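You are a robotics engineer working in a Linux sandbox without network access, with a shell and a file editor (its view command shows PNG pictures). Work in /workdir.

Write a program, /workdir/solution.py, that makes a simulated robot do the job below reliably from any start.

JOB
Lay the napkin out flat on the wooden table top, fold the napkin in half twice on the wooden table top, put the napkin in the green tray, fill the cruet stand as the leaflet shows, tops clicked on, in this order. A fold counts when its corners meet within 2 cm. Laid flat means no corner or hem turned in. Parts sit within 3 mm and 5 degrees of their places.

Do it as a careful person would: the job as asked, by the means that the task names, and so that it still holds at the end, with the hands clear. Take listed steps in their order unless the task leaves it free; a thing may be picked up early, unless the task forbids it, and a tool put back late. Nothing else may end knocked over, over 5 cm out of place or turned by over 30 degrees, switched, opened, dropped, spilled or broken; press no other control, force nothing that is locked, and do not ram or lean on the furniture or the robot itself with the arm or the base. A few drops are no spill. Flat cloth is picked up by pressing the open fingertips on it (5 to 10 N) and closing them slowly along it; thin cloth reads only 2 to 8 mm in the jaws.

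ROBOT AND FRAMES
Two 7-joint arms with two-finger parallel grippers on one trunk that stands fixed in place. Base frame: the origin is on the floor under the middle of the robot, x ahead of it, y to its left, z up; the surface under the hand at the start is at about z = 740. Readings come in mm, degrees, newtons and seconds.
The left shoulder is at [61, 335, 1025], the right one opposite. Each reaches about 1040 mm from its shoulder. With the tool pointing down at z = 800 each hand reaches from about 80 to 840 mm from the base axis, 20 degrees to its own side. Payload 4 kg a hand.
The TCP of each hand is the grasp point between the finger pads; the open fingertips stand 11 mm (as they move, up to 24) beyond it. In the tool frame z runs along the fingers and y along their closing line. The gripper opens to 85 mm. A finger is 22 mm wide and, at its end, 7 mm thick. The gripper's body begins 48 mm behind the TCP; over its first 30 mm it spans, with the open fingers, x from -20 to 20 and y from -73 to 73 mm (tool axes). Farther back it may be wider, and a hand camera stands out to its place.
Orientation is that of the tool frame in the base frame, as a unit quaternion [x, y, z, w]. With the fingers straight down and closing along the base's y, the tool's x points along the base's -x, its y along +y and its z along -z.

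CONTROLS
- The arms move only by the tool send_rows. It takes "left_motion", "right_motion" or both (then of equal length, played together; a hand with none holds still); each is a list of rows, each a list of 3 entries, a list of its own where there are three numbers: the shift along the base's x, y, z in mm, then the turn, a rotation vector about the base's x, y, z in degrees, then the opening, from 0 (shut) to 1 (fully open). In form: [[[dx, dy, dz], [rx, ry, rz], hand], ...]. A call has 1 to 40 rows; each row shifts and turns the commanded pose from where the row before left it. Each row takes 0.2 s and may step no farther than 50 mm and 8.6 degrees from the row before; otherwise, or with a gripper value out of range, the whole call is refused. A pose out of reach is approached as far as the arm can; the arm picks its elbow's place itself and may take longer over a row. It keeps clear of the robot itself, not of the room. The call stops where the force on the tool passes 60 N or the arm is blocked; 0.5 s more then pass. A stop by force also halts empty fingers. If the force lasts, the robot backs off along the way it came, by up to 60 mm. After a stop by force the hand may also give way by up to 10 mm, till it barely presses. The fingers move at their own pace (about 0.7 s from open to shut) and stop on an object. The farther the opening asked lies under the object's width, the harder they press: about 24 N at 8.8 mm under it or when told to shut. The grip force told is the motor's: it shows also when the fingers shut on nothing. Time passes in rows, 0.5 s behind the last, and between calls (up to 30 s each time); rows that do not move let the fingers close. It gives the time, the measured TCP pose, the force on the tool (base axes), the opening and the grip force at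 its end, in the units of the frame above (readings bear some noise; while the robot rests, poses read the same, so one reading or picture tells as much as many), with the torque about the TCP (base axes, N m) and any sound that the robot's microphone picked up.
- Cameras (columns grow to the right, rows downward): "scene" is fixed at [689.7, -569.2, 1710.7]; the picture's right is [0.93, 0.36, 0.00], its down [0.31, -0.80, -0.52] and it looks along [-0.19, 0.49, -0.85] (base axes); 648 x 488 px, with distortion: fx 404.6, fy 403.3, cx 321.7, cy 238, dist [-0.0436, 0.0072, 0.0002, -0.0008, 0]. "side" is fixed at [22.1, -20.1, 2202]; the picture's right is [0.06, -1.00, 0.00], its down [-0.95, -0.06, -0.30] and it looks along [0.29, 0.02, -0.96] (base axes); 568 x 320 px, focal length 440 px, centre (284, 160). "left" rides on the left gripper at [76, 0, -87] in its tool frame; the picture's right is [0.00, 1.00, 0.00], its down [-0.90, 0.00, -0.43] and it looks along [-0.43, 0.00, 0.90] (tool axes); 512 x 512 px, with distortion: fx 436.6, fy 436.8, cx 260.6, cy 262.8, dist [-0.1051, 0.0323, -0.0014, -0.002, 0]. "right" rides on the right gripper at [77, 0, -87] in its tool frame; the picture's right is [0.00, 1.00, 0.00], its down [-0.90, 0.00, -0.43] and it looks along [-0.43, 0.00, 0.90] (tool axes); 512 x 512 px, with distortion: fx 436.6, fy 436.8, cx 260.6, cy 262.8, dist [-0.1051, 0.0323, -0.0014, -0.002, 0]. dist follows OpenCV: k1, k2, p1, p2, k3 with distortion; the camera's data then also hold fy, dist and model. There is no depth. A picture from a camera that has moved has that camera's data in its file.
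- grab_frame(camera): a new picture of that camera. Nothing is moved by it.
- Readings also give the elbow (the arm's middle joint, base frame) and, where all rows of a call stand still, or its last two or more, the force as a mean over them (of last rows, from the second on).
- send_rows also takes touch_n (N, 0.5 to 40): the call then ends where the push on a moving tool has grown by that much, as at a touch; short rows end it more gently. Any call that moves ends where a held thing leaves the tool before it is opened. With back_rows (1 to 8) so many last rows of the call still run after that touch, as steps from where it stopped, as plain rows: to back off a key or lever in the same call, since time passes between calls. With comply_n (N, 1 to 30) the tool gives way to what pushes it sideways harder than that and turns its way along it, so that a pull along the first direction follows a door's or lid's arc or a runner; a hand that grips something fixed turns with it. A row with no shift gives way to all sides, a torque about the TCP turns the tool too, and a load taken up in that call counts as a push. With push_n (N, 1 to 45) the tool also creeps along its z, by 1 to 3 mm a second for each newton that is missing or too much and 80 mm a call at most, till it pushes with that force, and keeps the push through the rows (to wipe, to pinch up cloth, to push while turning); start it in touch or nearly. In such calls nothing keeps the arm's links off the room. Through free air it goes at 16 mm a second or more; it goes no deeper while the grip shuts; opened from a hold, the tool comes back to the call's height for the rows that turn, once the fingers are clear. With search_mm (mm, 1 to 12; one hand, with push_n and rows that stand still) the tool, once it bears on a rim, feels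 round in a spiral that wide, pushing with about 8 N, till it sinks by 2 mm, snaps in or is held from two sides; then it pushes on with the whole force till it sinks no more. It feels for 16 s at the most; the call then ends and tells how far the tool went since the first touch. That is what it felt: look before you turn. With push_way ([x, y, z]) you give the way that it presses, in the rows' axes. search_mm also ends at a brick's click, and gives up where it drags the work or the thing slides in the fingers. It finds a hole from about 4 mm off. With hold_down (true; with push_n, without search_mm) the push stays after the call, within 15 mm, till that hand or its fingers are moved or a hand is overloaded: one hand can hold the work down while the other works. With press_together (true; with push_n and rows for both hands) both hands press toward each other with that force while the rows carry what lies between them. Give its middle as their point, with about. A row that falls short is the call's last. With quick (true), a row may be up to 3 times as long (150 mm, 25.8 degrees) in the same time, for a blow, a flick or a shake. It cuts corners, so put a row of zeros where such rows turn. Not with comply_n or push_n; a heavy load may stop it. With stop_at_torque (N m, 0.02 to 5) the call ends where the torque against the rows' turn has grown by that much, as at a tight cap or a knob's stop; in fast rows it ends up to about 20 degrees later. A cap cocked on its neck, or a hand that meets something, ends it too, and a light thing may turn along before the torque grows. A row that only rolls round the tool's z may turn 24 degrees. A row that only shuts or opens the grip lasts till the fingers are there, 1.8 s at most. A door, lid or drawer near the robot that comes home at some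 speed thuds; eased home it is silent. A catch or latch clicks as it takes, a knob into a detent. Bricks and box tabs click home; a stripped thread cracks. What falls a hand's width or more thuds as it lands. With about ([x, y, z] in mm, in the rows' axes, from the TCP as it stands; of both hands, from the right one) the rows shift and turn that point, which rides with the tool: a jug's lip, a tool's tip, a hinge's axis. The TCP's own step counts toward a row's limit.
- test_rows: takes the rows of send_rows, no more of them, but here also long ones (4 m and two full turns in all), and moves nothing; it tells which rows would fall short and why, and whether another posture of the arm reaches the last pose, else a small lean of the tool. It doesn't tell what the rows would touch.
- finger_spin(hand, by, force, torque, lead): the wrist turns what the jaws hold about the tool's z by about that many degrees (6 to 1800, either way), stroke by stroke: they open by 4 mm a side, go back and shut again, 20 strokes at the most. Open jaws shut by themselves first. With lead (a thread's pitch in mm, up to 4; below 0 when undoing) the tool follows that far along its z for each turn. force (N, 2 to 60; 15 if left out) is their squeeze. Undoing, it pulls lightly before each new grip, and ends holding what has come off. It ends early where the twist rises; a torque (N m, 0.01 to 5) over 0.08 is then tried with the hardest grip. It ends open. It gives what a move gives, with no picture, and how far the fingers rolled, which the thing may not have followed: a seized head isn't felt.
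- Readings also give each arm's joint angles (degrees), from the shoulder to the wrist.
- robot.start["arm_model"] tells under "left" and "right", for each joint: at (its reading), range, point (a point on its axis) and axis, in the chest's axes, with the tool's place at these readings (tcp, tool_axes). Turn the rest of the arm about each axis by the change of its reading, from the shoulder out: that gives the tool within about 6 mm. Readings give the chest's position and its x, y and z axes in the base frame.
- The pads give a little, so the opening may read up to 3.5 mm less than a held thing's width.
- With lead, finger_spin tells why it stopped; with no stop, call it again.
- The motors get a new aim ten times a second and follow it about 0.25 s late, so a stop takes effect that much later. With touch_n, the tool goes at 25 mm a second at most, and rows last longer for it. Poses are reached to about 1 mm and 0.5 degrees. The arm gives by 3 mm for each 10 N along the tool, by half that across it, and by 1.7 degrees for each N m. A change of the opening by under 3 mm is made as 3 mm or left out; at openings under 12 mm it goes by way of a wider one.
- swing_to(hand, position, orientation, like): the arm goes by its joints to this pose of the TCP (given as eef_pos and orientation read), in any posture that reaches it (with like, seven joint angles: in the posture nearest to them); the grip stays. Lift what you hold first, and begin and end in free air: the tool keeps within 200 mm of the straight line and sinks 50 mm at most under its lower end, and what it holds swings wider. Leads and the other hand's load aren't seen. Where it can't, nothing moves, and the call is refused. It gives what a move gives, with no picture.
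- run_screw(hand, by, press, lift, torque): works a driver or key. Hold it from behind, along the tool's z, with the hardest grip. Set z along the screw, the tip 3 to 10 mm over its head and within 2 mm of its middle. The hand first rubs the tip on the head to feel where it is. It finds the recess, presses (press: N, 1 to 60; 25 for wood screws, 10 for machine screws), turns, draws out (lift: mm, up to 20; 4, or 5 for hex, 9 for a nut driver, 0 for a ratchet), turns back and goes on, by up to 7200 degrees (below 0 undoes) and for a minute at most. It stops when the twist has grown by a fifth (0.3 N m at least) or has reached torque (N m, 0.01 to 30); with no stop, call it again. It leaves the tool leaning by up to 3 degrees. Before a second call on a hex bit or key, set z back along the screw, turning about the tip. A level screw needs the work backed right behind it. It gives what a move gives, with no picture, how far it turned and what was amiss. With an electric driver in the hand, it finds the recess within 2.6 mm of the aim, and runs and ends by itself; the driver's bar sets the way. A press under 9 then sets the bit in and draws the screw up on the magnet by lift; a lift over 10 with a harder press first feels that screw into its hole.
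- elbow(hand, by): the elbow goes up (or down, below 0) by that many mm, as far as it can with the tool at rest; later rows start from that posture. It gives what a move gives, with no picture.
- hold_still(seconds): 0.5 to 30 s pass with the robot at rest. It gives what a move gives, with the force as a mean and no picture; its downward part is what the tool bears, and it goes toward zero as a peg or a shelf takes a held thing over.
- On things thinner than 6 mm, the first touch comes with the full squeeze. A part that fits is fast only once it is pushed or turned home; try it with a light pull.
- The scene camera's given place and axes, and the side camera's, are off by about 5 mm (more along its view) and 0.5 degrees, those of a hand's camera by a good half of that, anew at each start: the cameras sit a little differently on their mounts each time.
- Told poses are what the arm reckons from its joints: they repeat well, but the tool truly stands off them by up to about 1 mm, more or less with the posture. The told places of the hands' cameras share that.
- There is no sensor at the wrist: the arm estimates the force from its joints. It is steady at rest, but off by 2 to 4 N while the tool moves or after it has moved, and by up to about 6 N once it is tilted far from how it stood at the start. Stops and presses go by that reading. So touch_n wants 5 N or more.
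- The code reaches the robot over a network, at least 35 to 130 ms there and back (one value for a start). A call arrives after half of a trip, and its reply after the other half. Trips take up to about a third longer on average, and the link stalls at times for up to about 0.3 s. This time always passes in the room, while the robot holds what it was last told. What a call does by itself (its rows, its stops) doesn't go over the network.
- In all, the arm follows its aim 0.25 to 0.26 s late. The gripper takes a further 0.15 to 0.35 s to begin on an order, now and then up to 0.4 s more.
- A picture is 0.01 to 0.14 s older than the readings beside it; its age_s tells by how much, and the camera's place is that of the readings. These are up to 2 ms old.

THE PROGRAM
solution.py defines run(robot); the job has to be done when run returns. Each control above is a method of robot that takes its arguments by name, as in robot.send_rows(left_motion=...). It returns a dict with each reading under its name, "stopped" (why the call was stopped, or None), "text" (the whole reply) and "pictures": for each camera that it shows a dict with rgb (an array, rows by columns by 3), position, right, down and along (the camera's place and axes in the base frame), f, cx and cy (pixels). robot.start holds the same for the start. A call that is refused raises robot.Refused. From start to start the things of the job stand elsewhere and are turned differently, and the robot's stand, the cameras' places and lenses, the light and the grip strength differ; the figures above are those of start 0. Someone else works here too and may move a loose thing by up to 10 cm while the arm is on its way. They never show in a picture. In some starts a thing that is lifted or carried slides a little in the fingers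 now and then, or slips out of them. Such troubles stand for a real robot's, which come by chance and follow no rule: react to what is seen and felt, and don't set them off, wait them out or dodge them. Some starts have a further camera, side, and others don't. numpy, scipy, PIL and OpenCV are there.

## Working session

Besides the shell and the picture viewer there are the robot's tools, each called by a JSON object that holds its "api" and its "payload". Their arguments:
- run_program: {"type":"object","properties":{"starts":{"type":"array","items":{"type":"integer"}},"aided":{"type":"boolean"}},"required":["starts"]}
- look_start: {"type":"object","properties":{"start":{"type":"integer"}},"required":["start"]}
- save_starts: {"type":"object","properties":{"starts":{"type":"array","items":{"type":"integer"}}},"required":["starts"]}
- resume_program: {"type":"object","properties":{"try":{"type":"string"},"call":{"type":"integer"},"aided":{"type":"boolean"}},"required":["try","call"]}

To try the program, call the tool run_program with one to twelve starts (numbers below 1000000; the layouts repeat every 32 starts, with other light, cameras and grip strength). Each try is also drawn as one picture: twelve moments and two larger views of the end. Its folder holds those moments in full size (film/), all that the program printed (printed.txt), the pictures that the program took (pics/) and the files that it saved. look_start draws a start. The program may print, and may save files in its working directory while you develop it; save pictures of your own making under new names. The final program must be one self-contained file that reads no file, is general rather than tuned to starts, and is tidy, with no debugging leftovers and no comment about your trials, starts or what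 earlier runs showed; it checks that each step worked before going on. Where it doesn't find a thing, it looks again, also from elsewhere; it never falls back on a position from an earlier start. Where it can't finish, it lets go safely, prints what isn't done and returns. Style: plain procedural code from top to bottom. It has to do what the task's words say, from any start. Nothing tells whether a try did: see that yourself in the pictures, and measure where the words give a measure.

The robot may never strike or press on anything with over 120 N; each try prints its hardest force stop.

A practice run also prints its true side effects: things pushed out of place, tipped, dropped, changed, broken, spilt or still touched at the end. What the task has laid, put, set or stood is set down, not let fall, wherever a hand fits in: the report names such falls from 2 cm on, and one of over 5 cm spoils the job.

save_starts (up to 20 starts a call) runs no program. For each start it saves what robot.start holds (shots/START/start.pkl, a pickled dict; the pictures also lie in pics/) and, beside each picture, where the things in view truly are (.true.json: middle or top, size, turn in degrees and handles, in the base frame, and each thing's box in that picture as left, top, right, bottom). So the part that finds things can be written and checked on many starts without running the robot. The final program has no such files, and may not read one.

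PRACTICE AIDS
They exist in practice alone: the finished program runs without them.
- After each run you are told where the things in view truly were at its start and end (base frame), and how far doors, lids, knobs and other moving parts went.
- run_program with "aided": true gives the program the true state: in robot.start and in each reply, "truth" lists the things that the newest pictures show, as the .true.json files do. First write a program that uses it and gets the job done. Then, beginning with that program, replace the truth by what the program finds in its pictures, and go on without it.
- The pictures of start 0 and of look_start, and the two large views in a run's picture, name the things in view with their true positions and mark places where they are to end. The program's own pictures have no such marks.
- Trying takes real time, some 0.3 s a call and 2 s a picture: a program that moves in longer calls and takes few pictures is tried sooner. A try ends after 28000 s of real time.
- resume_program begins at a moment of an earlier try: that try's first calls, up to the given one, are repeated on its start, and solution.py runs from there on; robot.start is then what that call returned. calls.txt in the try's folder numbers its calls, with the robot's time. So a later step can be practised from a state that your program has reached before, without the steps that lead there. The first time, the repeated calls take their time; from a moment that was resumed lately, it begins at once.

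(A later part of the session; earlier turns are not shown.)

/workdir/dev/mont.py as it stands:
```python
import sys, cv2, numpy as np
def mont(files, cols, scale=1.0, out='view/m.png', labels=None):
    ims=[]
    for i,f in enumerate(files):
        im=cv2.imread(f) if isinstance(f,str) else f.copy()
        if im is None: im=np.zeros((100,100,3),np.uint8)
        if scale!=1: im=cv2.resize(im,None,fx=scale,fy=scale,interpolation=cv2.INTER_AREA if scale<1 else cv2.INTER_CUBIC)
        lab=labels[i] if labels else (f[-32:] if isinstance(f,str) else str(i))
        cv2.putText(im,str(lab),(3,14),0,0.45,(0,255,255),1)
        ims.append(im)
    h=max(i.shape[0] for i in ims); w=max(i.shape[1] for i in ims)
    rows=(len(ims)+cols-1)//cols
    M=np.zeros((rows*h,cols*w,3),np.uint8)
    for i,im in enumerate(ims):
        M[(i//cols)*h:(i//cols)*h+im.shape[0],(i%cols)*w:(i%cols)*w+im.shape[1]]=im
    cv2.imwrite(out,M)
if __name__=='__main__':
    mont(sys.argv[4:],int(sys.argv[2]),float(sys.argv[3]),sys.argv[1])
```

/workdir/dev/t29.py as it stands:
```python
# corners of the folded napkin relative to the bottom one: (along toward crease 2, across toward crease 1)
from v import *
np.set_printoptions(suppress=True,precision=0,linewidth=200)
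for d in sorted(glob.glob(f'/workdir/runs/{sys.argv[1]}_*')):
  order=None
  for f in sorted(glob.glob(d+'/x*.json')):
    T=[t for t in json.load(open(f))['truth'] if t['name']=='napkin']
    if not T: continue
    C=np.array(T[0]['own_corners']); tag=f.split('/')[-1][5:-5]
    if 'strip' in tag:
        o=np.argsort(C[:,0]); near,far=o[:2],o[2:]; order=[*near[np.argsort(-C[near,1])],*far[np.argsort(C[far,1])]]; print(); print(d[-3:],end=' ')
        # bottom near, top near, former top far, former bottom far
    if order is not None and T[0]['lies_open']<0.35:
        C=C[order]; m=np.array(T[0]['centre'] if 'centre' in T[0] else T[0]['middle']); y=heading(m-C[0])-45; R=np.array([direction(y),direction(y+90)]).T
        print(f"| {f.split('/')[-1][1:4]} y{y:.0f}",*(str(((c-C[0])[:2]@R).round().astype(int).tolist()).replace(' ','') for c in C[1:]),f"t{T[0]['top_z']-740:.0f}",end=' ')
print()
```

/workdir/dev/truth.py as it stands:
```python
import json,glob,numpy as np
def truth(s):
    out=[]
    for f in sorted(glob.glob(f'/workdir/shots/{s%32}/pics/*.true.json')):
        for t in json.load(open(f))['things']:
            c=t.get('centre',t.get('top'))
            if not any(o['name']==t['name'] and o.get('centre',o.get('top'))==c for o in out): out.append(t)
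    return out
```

```bash
cd /workdir; cat dev/p0_core.py dev/p8_job.py dev/p9_run.py; cat dev/xlib.py dev/x10.py dev/x5.py
```

```text
import cv2
import numpy as np
from scipy import ndimage, optimize
from scipy.spatial.transform import Rotation

# All lengths are in mm and all angles in degrees, in the base frame.
HANDS = ("left", "right")
SHOULDER = {"left": np.array([61.0, 335.0, 1025.0]), "right": np.array([61.0, -335.0, 1025.0])}
UP = np.array([0.0, 0.0, 1.0])
FULL_OPENING = 85.0
CAMERA_IN_TOOL = np.array([76.5, 0.0, -87.0])
CAMERA_PITCH = 25.4
UPPER_ARM, FOREARM, TOOL_LENGTH = 420.8, 314.3, 310.0
ARM_REACH = (258.0, 716.0)

# What the program knows: the robot, its last reply, the grips asked for and all that was seen.
state = {}


class Unfinished(Exception):
    """A step of the job could not be done."""


class Lost(Exception):
    """The hand missed a thing, or no longer has it."""


# ---------------------------------------------------------------- geometry

def unit(vector):
    vector = np.asarray(vector, float)
    return vector / max(np.linalg.norm(vector), 1e-9)


def heading(vector):
    return np.degrees(np.arctan2(vector[1], vector[0]))


def direction(angle):
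    return np.array([np.cos(np.radians(angle)), np.sin(np.radians(angle))])


def wrap(angle, period=360.0):
    return (angle + period / 2) % period - period / 2


def at_height(xy, z):
    return np.array([xy[0], xy[1], z], float)


def distance(a, b):
    return float(np.linalg.norm(np.asarray(a)[:2] - np.asarray(b)[:2]))


def turn(rotation_vector):
    return Rotation.from_rotvec(rotation_vector, degrees=True).as_matrix()


def turn_between(first, second):
    return Rotation.from_matrix(second @ first.T).as_rotvec(degrees=True)


def tool_axes(yaw, lean=(0.0, 0.0)):
    """Fingers down with the camera on the side `yaw`, then tipped so that they point along `lean`."""
    return turn([lean[1], -lean[0], 0.0]) @ turn([0.0, 0.0, yaw]) @ np.diag([1.0, -1.0, -1.0])


def yaw_and_lean(axes):
    lean = unit(axes[:2, 2]) * np.degrees(np.arccos(np.clip(-axes[2, 2], -1, 1)))
    return heading(turn([-lean[1], lean[0], 0.0]) @ axes[:, 0]), lean


def bearing(hand, point):
    """The yaw at which the wrist is in the middle of its range."""
    return heading(np.asarray(point)[:2] - SHOULDER[hand][:2])


def arm_shape(hand, point, axes):
    """The wrist's distance from the shoulder, and how far the upper arm leans out with the elbow at its highest."""
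    wrist = point - TOOL_LENGTH * axes[:, 2] - SHOULDER[hand]
    reach = np.linalg.norm(wrist)
    spread = np.arccos(min((UPPER_ARM ** 2 + reach ** 2 - FOREARM ** 2) / (2 * UPPER_ARM * reach), 1.0))
    return reach, np.degrees(np.arccos(wrist[2] / reach) - spread)


def wrist_in_range(hand, point, axes, slack=0.0):
    """The upper arm has to stay leaning out: upright, it lets the shoulder wind round to its end stop."""
    reach, leaning = arm_shape(hand, point, axes)
    return ARM_REACH[0] - slack < reach < ARM_REACH[1] + slack and leaning > 10 - slack / 2


def comfortable(hand, point, axes):
    """Whether a pose lies well within the range of the arm and of its wrist's turn and bend."""
    wrist, leaning = point - TOOL_LENGTH * axes[:, 2] - SHOULDER[hand], direction(arm_shape(hand, point, axes)[1])
    forearm = unit(wrist - UPPER_ARM * at_height(unit(wrist[:2]) * leaning[1], leaning[0]))
    return (wrist_in_range(hand, point, axes) and abs(wrap(yaw_and_lean(axes)[0] - bearing(hand, point))) <= 135
            and forearm @ axes[:, 2] > direction(108)[0])


def eased(hand, point, axes):
    """The pose with the fingers leaning as much farther out or in as the arm's reach asks."""
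    outward = direction(bearing(hand, point))
    for angle in sorted(range(-45, 60, 3), key=abs):
        leaning = turn([outward[1] * angle, -outward[0] * angle, 0.0]) @ axes
        if wrist_in_range(hand, point, leaning):
            return point, leaning
    return point, axes


# ---------------------------------------------------------------- motion

def reading(hand, name):
    return np.array(state["reply"][f"{hand}_{name}"], float)


def position(hand):
    return reading(hand, "eef_pos")


def orientation(hand):
    return Rotation.from_quat(reading(hand, "orientation")).as_matrix()


def opening(hand):
    return float(reading(hand, "opening"))


def wound_yaw(hand):
    """The hand's yaw, with the full turn that its wrist stands in."""
    model = state["robot"].start["arm_model"][hand]
    sense = -np.sign(np.dot(model["axis"][6], model["tool_axes"][2]))
    rough = sense * reading(hand, "joint angles")[[4, 6]].sum() + bearing(hand, position(hand))
    return rough + wrap(yaw_and_lean(orientation(hand))[0] - rough)


def posture(hand, point, axes):
    """A pose as six numbers that can be blended without passing the wrist's end stop."""
    yaw, lean = yaw_and_lean(axes)
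    return np.r_[point, bearing(hand, point) + wrap(yaw - bearing(hand, point)), lean]


def route(stops, speed=45.0, origin=None):
    """Poses along straight lines through stops {hand: (point, axes)}, from an origin or from where the hands are."""
    here = {hand: posture(hand, *origin[hand]) if origin else
            np.r_[position(hand), wound_yaw(hand), yaw_and_lean(orientation(hand))[1]] for hand in stops[0]}
    paths = {hand: [] for hand in here}
    turn_rate = min(8.0, speed / 3 + 1)
    for stop in stops:
        steps = {hand: posture(hand, *pose) - here[hand] for hand, pose in stop.items()}
        count = int(max(max(np.linalg.norm(step[:3]) / speed, np.linalg.norm(step[3:]) / turn_rate)
                        for step in steps.values())) + 1
        for hand, step in steps.items():
            values = here[hand] + np.outer(np.arange(1, count + 1) / count, step)
            paths[hand] += [(value[:3], tool_axes(value[3], value[4:])) for value in values]
            here[hand] = values[-1]
    return paths


def path_to(goals, speed=45.0):
    return route([goals], speed)


def rows_along(paths):
    motions = {}
    for hand, path in paths.items():
        poses = [(position(hand), orientation(hand))] + list(path)
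        motions[f"{hand}_motion"] = [
            [(b[0] - a[0]).tolist(), turn_between(a[1], b[1]).tolist(), state["grip"][hand] / FULL_OPENING]
            for a, b in zip(poses, poses[1:])]
    return motions


def send(motions, **options):
    """Plays rows of any number; returns why they were stopped, or None."""
    for first in range(0, len(next(iter(motions.values()))), 40):
        part = {name: rows[first:first + 40] for name, rows in motions.items()}
        state["reply"] = state["robot"].send_rows(**part, **options)
        state["clicks"] += any(line.startswith("heard") and "snap" in line for line in state["reply"]["text"].splitlines())
        if state["reply"]["stopped"]:
            break
    return state["reply"]["stopped"]


def follow(paths, **options):
    return send(rows_along(paths), **options)


def move(hand, point, axes=None, speed=45.0, **options):
    axes = orientation(hand) if axes is None else axes
    return follow(path_to({hand: (np.asarray(point, float), axes)}, speed), **options)


def shift(hands, step, speed=45.0, **options):
    return follow(path_to({hand: (position(hand) + step, orientation(hand)) for hand in hands}, speed), **options)


def stands_at(hand, point, axes):
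    return np.linalg.norm(position(hand) - point) < 4 and np.linalg.norm(turn_between(orientation(hand), axes)) < 3


def raise_elbow(hand, droop=45.0):
    """Brings the elbow back up where it has sunk to one side."""
    highest = SHOULDER[hand][2] + UPPER_ARM * np.cos(np.radians(arm_shape(hand, position(hand), orientation(hand))[1]))
    if highest - reading(hand, "elbow")[2] > droop:
        state["reply"] = state["robot"].elbow(hand=hand, by=float(highest - reading(hand, "elbow")[2]))


def in_reach(paths):
    sparse = {hand: path[::-(len(path) // 40 + 1)][::-1] for hand, path in paths.items()}
    motions = rows_along(sparse)
    return "fall short" not in state["robot"].test_rows(**motions)["text"]


def set_grip(hands, widths, **options):
    """Takes the fingers through the given openings while the hands stand still."""
    still = [0.0, 0.0, 0.0]
    rows = [[still, still, float(width) / FULL_OPENING] for width in widths]
    state["grip"].update({hand: float(widths[-1]) for hand in hands})
    return send({f"{hand}_motion": rows for hand in hands}, **options)


def fingertip_reach(width):
    """How far the fingertips stand beyond the TCP at an opening."""
    return float(np.interp(width, [0, 20, 35, 50, 65, 75, 85], [24.4, 24.2, 23.3, 21.5, 18.5, 15.4, 11.0]))


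# ---------------------------------------------------------------- cameras

def project(picture, points):
    """Pixel places of points."""
    offset = np.asarray(points, float) - picture["position"]
    depth = np.maximum(offset @ picture["along"], 1.0)
    x = np.clip(offset @ picture["right"] / depth, -1.2, 1.2)
    y = np.clip(offset @ picture["down"] / depth, -1.2, 1.2)
    k1, k2, p1, p2, k3 = picture.get("dist", np.zeros(5))
    r = x * x + y * y
    scale = 1 + r * (k1 + r * (k2 + r * k3))
    return np.stack([picture["cx"] + picture["f"] * (x * scale + 2 * p1 * x * y + p2 * (r + 2 * x * x)),
                     picture["cy"] + picture.get("fy", picture["f"]) * (y * scale + p1 * (r + 2 * y * y) + 2 * p2 * x * y)], -1)


def sight_lines(picture, pixels):
    """Unit vectors from the camera through pixels."""
    matrix = np.array([[picture["f"], 0, picture["cx"]], [0, picture.get("fy", picture["f"]), picture["cy"]], [0, 0, 1]])
    flat = cv2.undistortPoints(np.asarray(pixels, float).reshape(-1, 1, 2), matrix,
                               np.asarray(picture.get("dist", np.zeros(5)), float)).reshape(-1, 2)
    lines = np.outer(flat[:, 0], picture["right"]) + np.outer(flat[:, 1], picture["down"]) + picture["along"]
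    return lines / np.linalg.norm(lines, axis=1, keepdims=True)


def on_level(picture, pixels, z):
    """Where the sight lines through pixels meet the level z."""
    lines = sight_lines(picture, pixels)
    return picture["position"] + lines * ((z - picture["position"][2]) / lines[:, 2:])


def looking_down(camera_point, yaw=0.0, lean=(0.0, 0.0)):
    """The hand's pose that puts its camera at a point, looking down but for `lean`."""
    axes = turn([lean[1], -lean[0], 0.0]) @ tool_axes(yaw, direction(yaw) * CAMERA_PITCH)
    return camera_point - axes @ CAMERA_IN_TOOL, axes


# ---------------------------------------------------------------- the job

def clear_work_area():
    """Moves the bottles and the stand out of the strip where the napkin is to be spread."""
    if "stand" not in state:
        uncover_stand()
        rest("left")
    for name in KINDS:
        persist(park_part, name)
    uncover_stand()
    rest("left")
    persist(park_stand)


def let_go_safely():
    """Sets down whatever the hands still hold and lifts them."""
    for hand in HANDS:
        if state["grip"][hand] == 0:
            shift([hand], UP * (TABLE + 15 - position(hand)[2]), 8, touch_n=7)
            set_grip([hand], [min(opening(hand) + 24, FULL_OPENING)])
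            withdraw(hand, 70)
    state.pop("held", None)


def attempt(what, step, *arguments):
    """Takes a step of the job; where it fails, lets go and tells what is not done."""
    try:
        step(*arguments)
    except (Unfinished, state["robot"].Refused) as reason:
        print(f"Not done: {what} ({reason})")
        let_go_safely()
        return False
    return True


def run(robot):
    state.update(robot=robot, reply=robot.start, grip=dict.fromkeys(HANDS, FULL_OPENING), cameras={}, placed=[], clicks=0,
                 random=np.random.default_rng(0))
    if attempt("any of the job", first_look):
        attempt("clearing a place for the napkin", clear_work_area)
        attempt("the napkin", do_napkin)
        attempt("the cruet stand", fill_stand)
        for hand in HANDS:
            rest(hand)


import time, json, traceback
LOG=open('log.txt','w'); JL=open('joints.txt','w')
np.set_printoptions(suppress=True,linewidth=170,precision=1)
def log(*a):
    print(*a,file=LOG,flush=True)
X={'n':0,'calls':0,'truth':{},'tag':''}
class Spy:
    def __init__(s,robot): s.r=robot; s.start=robot.start; s.Refused=robot.Refused
    def __getattr__(s,name):
        def call(**k):
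            r=getattr(s.r,name)(**k); X['calls']+=1
            if 'right_eef_pos' in r: print(X['calls'],name,r['clock'],*(f"{h[0]} {np.round(r[h+'_eef_pos'])} {np.round(r[h+'_joint angles'])}" for h in HANDS),file=JL,flush=True)
            if name=='grab_frame':
                X['n']+=1; h=k['camera']; p=r['pictures'][h]; f=f"x{X['n']:03d}_{X['tag']}"; X['file']=f
                cv2.imwrite(f+'.png',p['rgb'][:,:,::-1]); d={a:(v.tolist() if hasattr(v,'tolist') else v) for a,v in p.items() if a!='rgb'}
                if h in HANDS: d.update(hand=h,tcp=position(h).tolist(),axes=orientation(h).tolist(),opening=opening(h))
                d['truth']=X['last']=r.get('truth') or []; json.dump(d,open(f+'.json','w'))
            elif name=='send_rows':
                hs=[h for h in HANDS if h+'_motion' in k]; o={a:v for a,v in k.items() if 'motion' not in a}
                extra=[l for l in r['text'].split('\n') if l.startswith(('heard','the right tool','the left tool')) or 'short' in l]
                if o or r['stopped'] or extra or X.get('all') or (len(k[hs[0]+'_motion'])==1 and not any(k[hs[0]+'_motion'][0][0])):
                    log(f"    c{X['calls']} t{r['clock']:.0f}",*(f"{h[0]}{np.array(r[h+'_eef_pos'])} F{np.array(r[h+'_contact_force']).round()} o{r[h+'_opening']}" for h in hs),o or '',(r['stopped'] or '').split(':',1)[-1][:46],[e[:130] for e in extra] or '',reading(hs[0],'joint angles').round() if 'short' in r['text'] else '')
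            elif name=='test_rows' and 'fall short' in r['text']: log('    test:',r['text'][:170].replace('\n',' ').replace('(1 is at the shoulder)',''),reading([h for h in HANDS if h+'_motion' in k][0],'joint angles').round())
            elif name=='elbow': log('    elbow',reading(k['hand'],'joint angles').round(),'->',np.round(r[k['hand']+'_joint angles']))
            return r
        return call
def true_of(name):
    return [t for t in X.get('last',[]) if t['name']=={'pourer':'pourer','top':'shaker top'}.get(KINDS.get(name),{'stand':'cruet stand'}.get(name,name))]
def short(a):
    if isinstance(a,dict): return a.get('name','{}')
    if isinstance(a,(float,np.floating)): return f'{a:.0f}'
    return a if isinstance(a,(str,int,bool)) else ''
def trace(name,after=None):
    f=globals()[name]
    def g(*a,**k):
        old=X['tag']; X['tag']=(name+'-'+str(short(a[0]) if a else '')).replace(' ','-').strip('-')
        if not after: log(f"{name} {' '.join(str(short(x)) for x in a)} c{X['calls']} t{state['reply']['clock']:.0f}")
        try: r=f(*a,**k)
        except Lost: log('  LOST in',name); raise
        finally: X['tag']=old
        if after: after(r,*a)
        return r
    g.__name__=name; globals()[name]=g
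def a_locate(r,name,yaw):
    s=state[name]; c=s['foot']+s['axis']*height_of(name)/2; T=true_of(name); t=min(T,key=lambda t:distance(t['centre'],c)) if T else None
    log('  locate',name,X['file'][:4],c.round(),f"tilt {tilt_of(s['axis']):.0f} to {heading(s['axis']):.0f} s{s['score']:.2f}",*(('err',c-t['centre'],'tilt',t['tilt']) if t else ()))
def a_stand(r,yaw,*a):
    s=state['stand']; T=true_of('stand')
    log('  stand',X['file'][:4],s['foot'].round(),f"s{s['score']:.2f}",*(('err',s['foot']+13*UP-T[0]['centre'],round(wrap(s['yaw']-T[0]['yaw'],90),1)) if T else ()))
    if not a and state['placed']:
        n=state['placed'][-1]; c=seat_of(n)+UP*height_of(n)/2; T=true_of(n)
        if T: t=min(T,key=lambda t:distance(t['centre'],c)); log('  PLACED',n,'true-seat',t['centre']-c,'tilt',t['tilt'])
def a_take(r,name,up): log('  took',name,*(('foot',r['foot'],'pitch',round(np.degrees(np.arctan2(r['axis'][0],-r['axis'][2]))),'gf',state['reply']['right_gripper_force']) if r else ('NONE',)))
def xinit(robot):
    state.update(robot=Spy(robot),reply=robot.start,cameras={},placed=[],clicks=0,random=np.random.default_rng(0),grip={h:(85.0 if robot.start[h+'_opening']>80 else 0.0 if robot.start[h+'_opening']<9 else robot.start[h+'_opening']) for h in HANDS})
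    for n in('survey','set_aside','lay_ready','recover','mount','park_stand','fit_in','press_home','first_look'): trace(n)
    trace('locate',a_locate); trace('locate_stand',a_stand); trace('take',a_take); trace('sits_in_place',lambda r,n:log('  sits',n,r)); before('let_go',lambda:'held' in state and 'stand' in state and log('  depth',round(foot_height(state['held'])-seat_of(state['held']['name'])[2],1))); X['t0']=time.time()
def guarded(f,*a):
    try: f(*a); log('DONE',f.__name__,f"t{state['reply']['clock']:.0f} real {time.time()-X['t0']:.0f}"); return True
    except Unfinished as e: log('UNFINISHED',f.__name__,e)
    except Exception: log('CRASH',traceback.format_exc()[-900:])

def plan_png(shape,tag,marks=()):
    p=shape['picture']; o=np.arange(-200,200,1.0); mid=(shape['outline'].min(0)+shape['outline'].max(0))/2; P=np.stack(np.meshgrid(mid[0]-o,mid[1]-o,[741.],indexing='ij'),-1)[:,:,0]
    im=cv2.remap(p['rgb'][:,:,::-1].copy(),project(p,P).astype(np.float32),None,cv2.INTER_CUBIC); px=lambda q:(int(round(mid[1]-q[1]+200)),int(round(mid[0]-q[0]+200)))
    for q in shape['outline'][::5]: cv2.circle(im,px(q),0,(255,255,0),-1)
    for i,q in enumerate(shape['truth'].get('own_corners',[])): cv2.putText(im,str(i),px(q),0,0.45,(255,0,0),2); cv2.circle(im,px(q),2,(255,0,0),-1)
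    for a,b,col in marks: cv2.line(im,px(a),px(b),col,2)
    cv2.putText(im,tag,(4,392),0,0.6,(0,255,255),2); cv2.imwrite(shape['file'],im)
def a_see(shape,*a):
    T=true_of('napkin'); t=shape['truth']=T[0] if T else {}; c,sides,stray=as_rectangle(shape); shape['file']='n'+X['file'][1:4]+'.png'; X['shape']=shape
    C=np.array(t.get('own_corners',np.zeros((4,3)))); d=lambda i,j:round(distance(C[i],C[j])); D=sorted(d(i,j) for i in range(4) for j in range(i))
    shape['tag']=f"{t.get('lies_open')} "+(f"gap {D[-1]}" if D[-1]<60 else f"gaps {D[0]},{D[1]}" if D[1]<60 else '')+f" st{stray:.0f}"; plan_png(shape,shape['tag'])
    log('  SEE',shape['file'],shape['tag'],'sides',sides.round(),'z',C[:,2]-740,'top',t.get('top_z'),'mid',c.mean(0).round())
def a_pinch(r,poses,width,*a):
    log('  pinch',width,*(f"{h[0]} yaw {yaw_and_lean(p[1])[0]:.0f} lean {np.linalg.norm(yaw_and_lean(p[1])[1]):.0f} o{opening(h)}" for h,p in poses.items()))
    if 'shape' in X: plan_png(X['shape'],X['shape']['tag'],[((p[0]+p[1][:,2]*24-p[1][:,1]*width/2),(p[0]+p[1][:,2]*24+p[1][:,1]*width/2),(0,255,0) if h=='left' else (255,0,255)) for h,p in poses.items()])
def a_corners(r,shape):
    C=np.array(X['shape']['truth'].get('own_corners',np.zeros((4,3))))[:,:2]
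    log('  corners',*(f"{a['worth']:.2f}/{b['worth']:.2f}{a['red']}:{np.argmin(D)}@{D.min():.0f}".replace(', ','') for a,b in r if a['red'] and max(a['worth'],b['worth'])>0 for D in [np.linalg.norm(C-(a['point']-37*a['along']-15*a['inward']),axis=1)]),'hems',sum(not a['red'] and a['worth']>0.2 for a,b in r))
def a_relief(r,s,p):
    o=np.arange(-200,200,1.0); mid=(s['outline'].min(0)+s['outline'].max(0))/2; P=np.stack(np.meshgrid(mid[0]-o,mid[1]-o,indexing='ij'),-1)
    im=cv2.applyColorMap(np.clip((sample(s['relief'],(P-s['origin'])[...,::-1]/2)+2)*10,0,255).astype(np.uint8),cv2.COLORMAP_TURBO)
    M=np.zeros((400,400),np.uint8); cv2.fillPoly(M,[np.round((mid-s['outline']+200)[:,::-1]).astype(np.int32)],1); im[M==0]=0; cv2.imwrite('h'+s['file'][1:],im)
def tips(tag,cams=('scene',)):
    for c in cams: X['tag']=tag+'-'+c; state['robot'].grab_frame(camera=c)
    if not true_of('napkin'): return log('  TIP',tag,'unseen')
    C=np.array(true_of('napkin')[0]['own_corners']); out=[]
    for h in HANDS:
        t=fingertips(h); k=int(np.argmin(np.linalg.norm(C-t,axis=1))); d=C[k]-t
        out.append(f"{h[0]}{k} out {d[1]*SIDE[h]:.0f} x {d[0]:.0f} z{C[k][2]-740:.0f} o{opening(h)} |")
    log('  TIP',tag,X['file'][:4],*out)
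def a_lay(r,start,end,floor,hang,angle,span,turns):
    log('  laid',start.round(),end.round(),f'span {span:.0f}',*(f"{h[0]} o{opening(h)} err {np.linalg.norm(position(h)-pair_at(end,floor+6,angle,span,turns)[h][0]):.0f}" for h in turns))
    pass
def napkin_traces():
    for n in('spread','smooth','turn_out','fetch_napkin','fold_first','fold_second','put_in_tray','uncover_stand','slide_pressed'): trace(n)
    trace('see_napkin',a_see); trace('pinch_up',a_pinch); trace('possible_holds',a_corners); trace('add_relief',a_relief); trace('lay_down',a_lay); trace('corners_meet',a_meet)
    trace('choose_holds',lambda r,*a:log('  holds',r and ''.join('C' if h['red'] else 'a' for h in r['holds'].values())+f" span {r['span']:.0f} way {r['way']} angle {r['angle']:.0f} final {share_a_hem(*r['holds'].values())} worth {[round(h['worth'],2) for h in r['holds'].values()]}"))
    trace('locate_tray',lambda r:log('  tray',state['tray']))
def a_meet(r,shape,loose=0):
    c=np.roll(as_rectangle(shape)[0],-loose,axis=0); L=shape['outline'][np.linalg.norm(shape['outline']-c[0],axis=1)<60]; o=heading(c[0]-c[2])
    log('  MEET',bool(r),shape['tag'],[round(distance(*L[np.argmax(L@direction(o+np.array([-a,a])),axis=0)])) for a in (27,31,35)] if len(L) else '',(np.array(shape['truth'].get('own_corners',np.zeros((4,3))))-[0,0,740]).astype(int).tolist())

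def resumed(robot,board,tray,leaflet):
    r=robot.hold_still(seconds=0.5); robot.start.update({k:v for k,v in r.items() if k not in robot.start})
    robot.start.setdefault('arm_model',{'left':{'axis':[[0,0,-1]]*7,'tool_axes':[[0,0,-1]]*3},'right':{'axis':[[0,0,1]]*7,'tool_axes':[[0,0,-1]]*3}})
    xinit(robot); napkin_traces(); state['reply']=r
    for k,v in (('board',board),('tray',tray),('leaflet',leaflet)): state[k]={'foot':np.array([v[0],v[1],740.]),'yaw':v[2]}
def peek(tag,cams=('scene',)):
    for c in cams: X['tag']=tag+'-'+c; state['robot'].grab_frame(camera=c)
    T=true_of('napkin')
    if T: C=np.array(T[0]['own_corners']); log('  PEEK',tag,X['file'][:4],(C-[0,0,740]).astype(int).tolist(),'top',T[0]['top_z'],[opening(h) for h in HANDS])
def before(name,f):
    g=globals()[name]; globals()[name]=lambda *a,**k:(f(),g(*a,**k))[1]
def after(name,f):
    g=globals()[name]; globals()[name]=lambda *a,**k:(g(*a,**k),f())[0]
def run(robot):
    xinit(robot); napkin_traces(); globals().update(MOST_FOLDS=1)
    f=choose_holds
    def capped(*a):
        if state['reply']['clock']>CAP: raise Unfinished('time cap')
        return f(*a)
    globals()['choose_holds']=capped
    g=corners_meet
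    globals()['corners_meet']=lambda s,l=0: g(s,l) or folded_to(s,NAPKIN/2+4,NAPKIN/2+4)
    before('fold_second',lambda:peek('strip',('right',))); after('take_loose_corners',lambda:peek('taken',('right',)))
    if guarded(first_look) and guarded(clear_work_area): guarded(do_napkin)
CAP=380

def run(robot):
    xinit(robot); napkin_traces(); globals().update(MOST_PASSES=9,MOST_FOLDS=2,print=lambda *a,**k:(LOG.write(' '.join(map(str,a))+'\n'),LOG.flush()))
    f=choose_holds
    def capped(*a):
        if state['reply']['clock']>620: raise Unfinished('time cap')
        return f(*a)
    globals()['choose_holds']=capped
    if guarded(first_look):
        for step in (clear_work_area,do_napkin,fill_stand): guarded(step) or let_go_safely()
        for h in HANDS: rest(h)
```

```bash
cd /workdir; python3 dev/mont.py view/a.png 2 1.2 start0/pics/000_scene.png start0/pics/000_side.png; cd dev; python3 t29.py 071 | cut -c1-200; cat layout.py | head -30
```

```text
480 | 025 y4 [-3,-3] [-3,-3] [-1,-4] t14 | 026 y4 [-3,-3] [-3,-3] [-1,-4] t14 | 027 y4 [-3,-3] [-3,-3] [-1,-4] t14 | 028 y74 [-3,-3] [-3,-3] [-1,-4] t13 | 029 y87 [0,0] [1,22] [4,26] t24 
482 | 042 y-0 [0,-5] [1,-10] [5,-11] t16 | 043 y-0 [0,-5] [1,-10] [5,-11] t16 | 044 y-0 [0,-5] [1,-10] [5,-11] t16 | 045 y37 [0,-4] [4,-5] [39,-18] t33 | 046 y71 [2,5] [4,9] [33,-7] t37 
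484 | 023 y3 [-1,-2] [8,-8] [10,-10] t12 | 024 y3 [-1,-2] [8,-8] [10,-10] t12 | 025 y3 [-1,-2] [8,-8] [10,-10] t12 | 026 y45 [-1,-2] [6,-8] [27,-20] t19 | 027 y81 [-1,-1] [6,-4] [24,-12] t25 
485 | 028 y2 [-14,-4] [1,-11] [-4,-15] t16 | 029 y2 [-14,-4] [1,-11] [-4,-15] t16 | 030 y2 [-14,-4] [1,-11] [-4,-15] t16 | 031 y55 [-14,-4] [1,-10] [11,-19] t18 | 032 y78 [-9,2] [4,2] [13,1] t34 
487 | 018 y6 [-7,-3] [-12,-5] [-11,-8] t16 | 019 y6 [-7,-3] [-12,-5] [-11,-8] t16 | 020 y6 [-7,-3] [-12,-5] [-11,-8] t16 | 021 y54 [-7,-3] [-5,-4] [12,-15] t19 | 022 y78 [0,0] [2,4] [22,-6] t28 
494 | 021 y6 [-4,-1] [51,98] [2,-5] t19 | 022 y6 [-4,-1] [51,98] [2,-5] t19 | 023 y6 [-4,-1] [51,98] [2,-5] t19 | 024 y57 [-3,-2] [50,98] [9,-6] t20 | 025 y79 [-1,1] [50,101] [27,7] t32 
496 | 032 y2 [-3,-5] [99,119] [1,-13] t18 | 033 y2 [-3,-5] [99,119] [1,-13] t18 | 034 y2 [-3,-5] [99,119] [1,-13] t18 | 035 y68 [-3,-5] [98,122] [14,-15] t20 | 036 y80 [1,5] [104,127] [10,7] t25 
498 | 036 y-0 [-1,-4] [7,-13] [5,1] t16 | 037 y-0 [-1,-4] [7,-13] [5,1] t16 | 038 y-0 [-1,-4] [7,-13] [5,1] t16 | 039 y61 [-1,-3] [8,-13] [5,2] t16 | 040 y71 [-1,-3] [6,-9] [2,0] t38 
504 | 028 y7 [-4,-1] [120,134] [-7,-8] t22 | 029 y7 [-4,-1] [120,134] [-7,-8] t22 | 030 y7 [-4,-1] [120,134] [-7,-8] t22 | 031 y71 [-3,-2] [117,136] [1,-6] t20 | 032 y93 [-1,0] [115,136] [7,-3] t26 
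import sys; sys.path.insert(0,'dev')
from truth import *; import cv2
from mont import mont
sc=0.3
def px(p): return (int((600-p[1])*sc),int((1200-p[0])*sc))
def rect(im,c,sz,yaw,col,fill=False):
    a=np.radians(yaw); u=np.array([np.cos(a),np.sin(a)]); v=np.array([-u[1],u[0]])
    P=np.array([px(np.array(c[:2])+i*u*sz[0]/2+j*v*sz[1]/2) for i,j in((1,1),(1,-1),(-1,-1),(-1,1))])
    (cv2.fillPoly(im,[P],col) if fill else cv2.polylines(im,[P],True,col))
ims=[]
for s in range(32):
    im=np.full((int(1100*sc),int(1500*sc),3),30,np.uint8)
    T=truth(s)
    for t in sorted(T,key=lambda t:-t.get('size',[0])[0]):
        n=t['name']
        if n=='wooden table top': rect(im,t['top'],t['size'],t['yaw'],(60,100,150),True)
        elif n=='napkin': cv2.polylines(im,[np.array([px(c) for c in t['corners']])],True,(0,0,255))
        elif n=='napkin tray': pass
        elif 'size' in t:
            col={'green tray':(0,160,0),'white serving board':(220,220,220),'cruet leaflet':(255,200,200),'cruet stand':(20,40,80)}.get(n,(0,255,255))
            rect(im,t['centre'],t['size'],t['yaw'],col,True)
    for y in(335,-335): cv2.circle(im,px((61,y)),int(730*sc),(255,255,0),1)
    rect(im,(1040,430),(300,300),0,(0,0,255))
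    ims.append(im)
mont(ims[:16],4,1,'view/a.png'); mont(ims[16:],4,1,'view/b.png',labels=list(range(16,32)))
print(set(t['name'] for s in range(32) for t in truth(s)))
print([t for t in truth(0) if 'table' in t['name'] or 'shirt' in t['name']])
```

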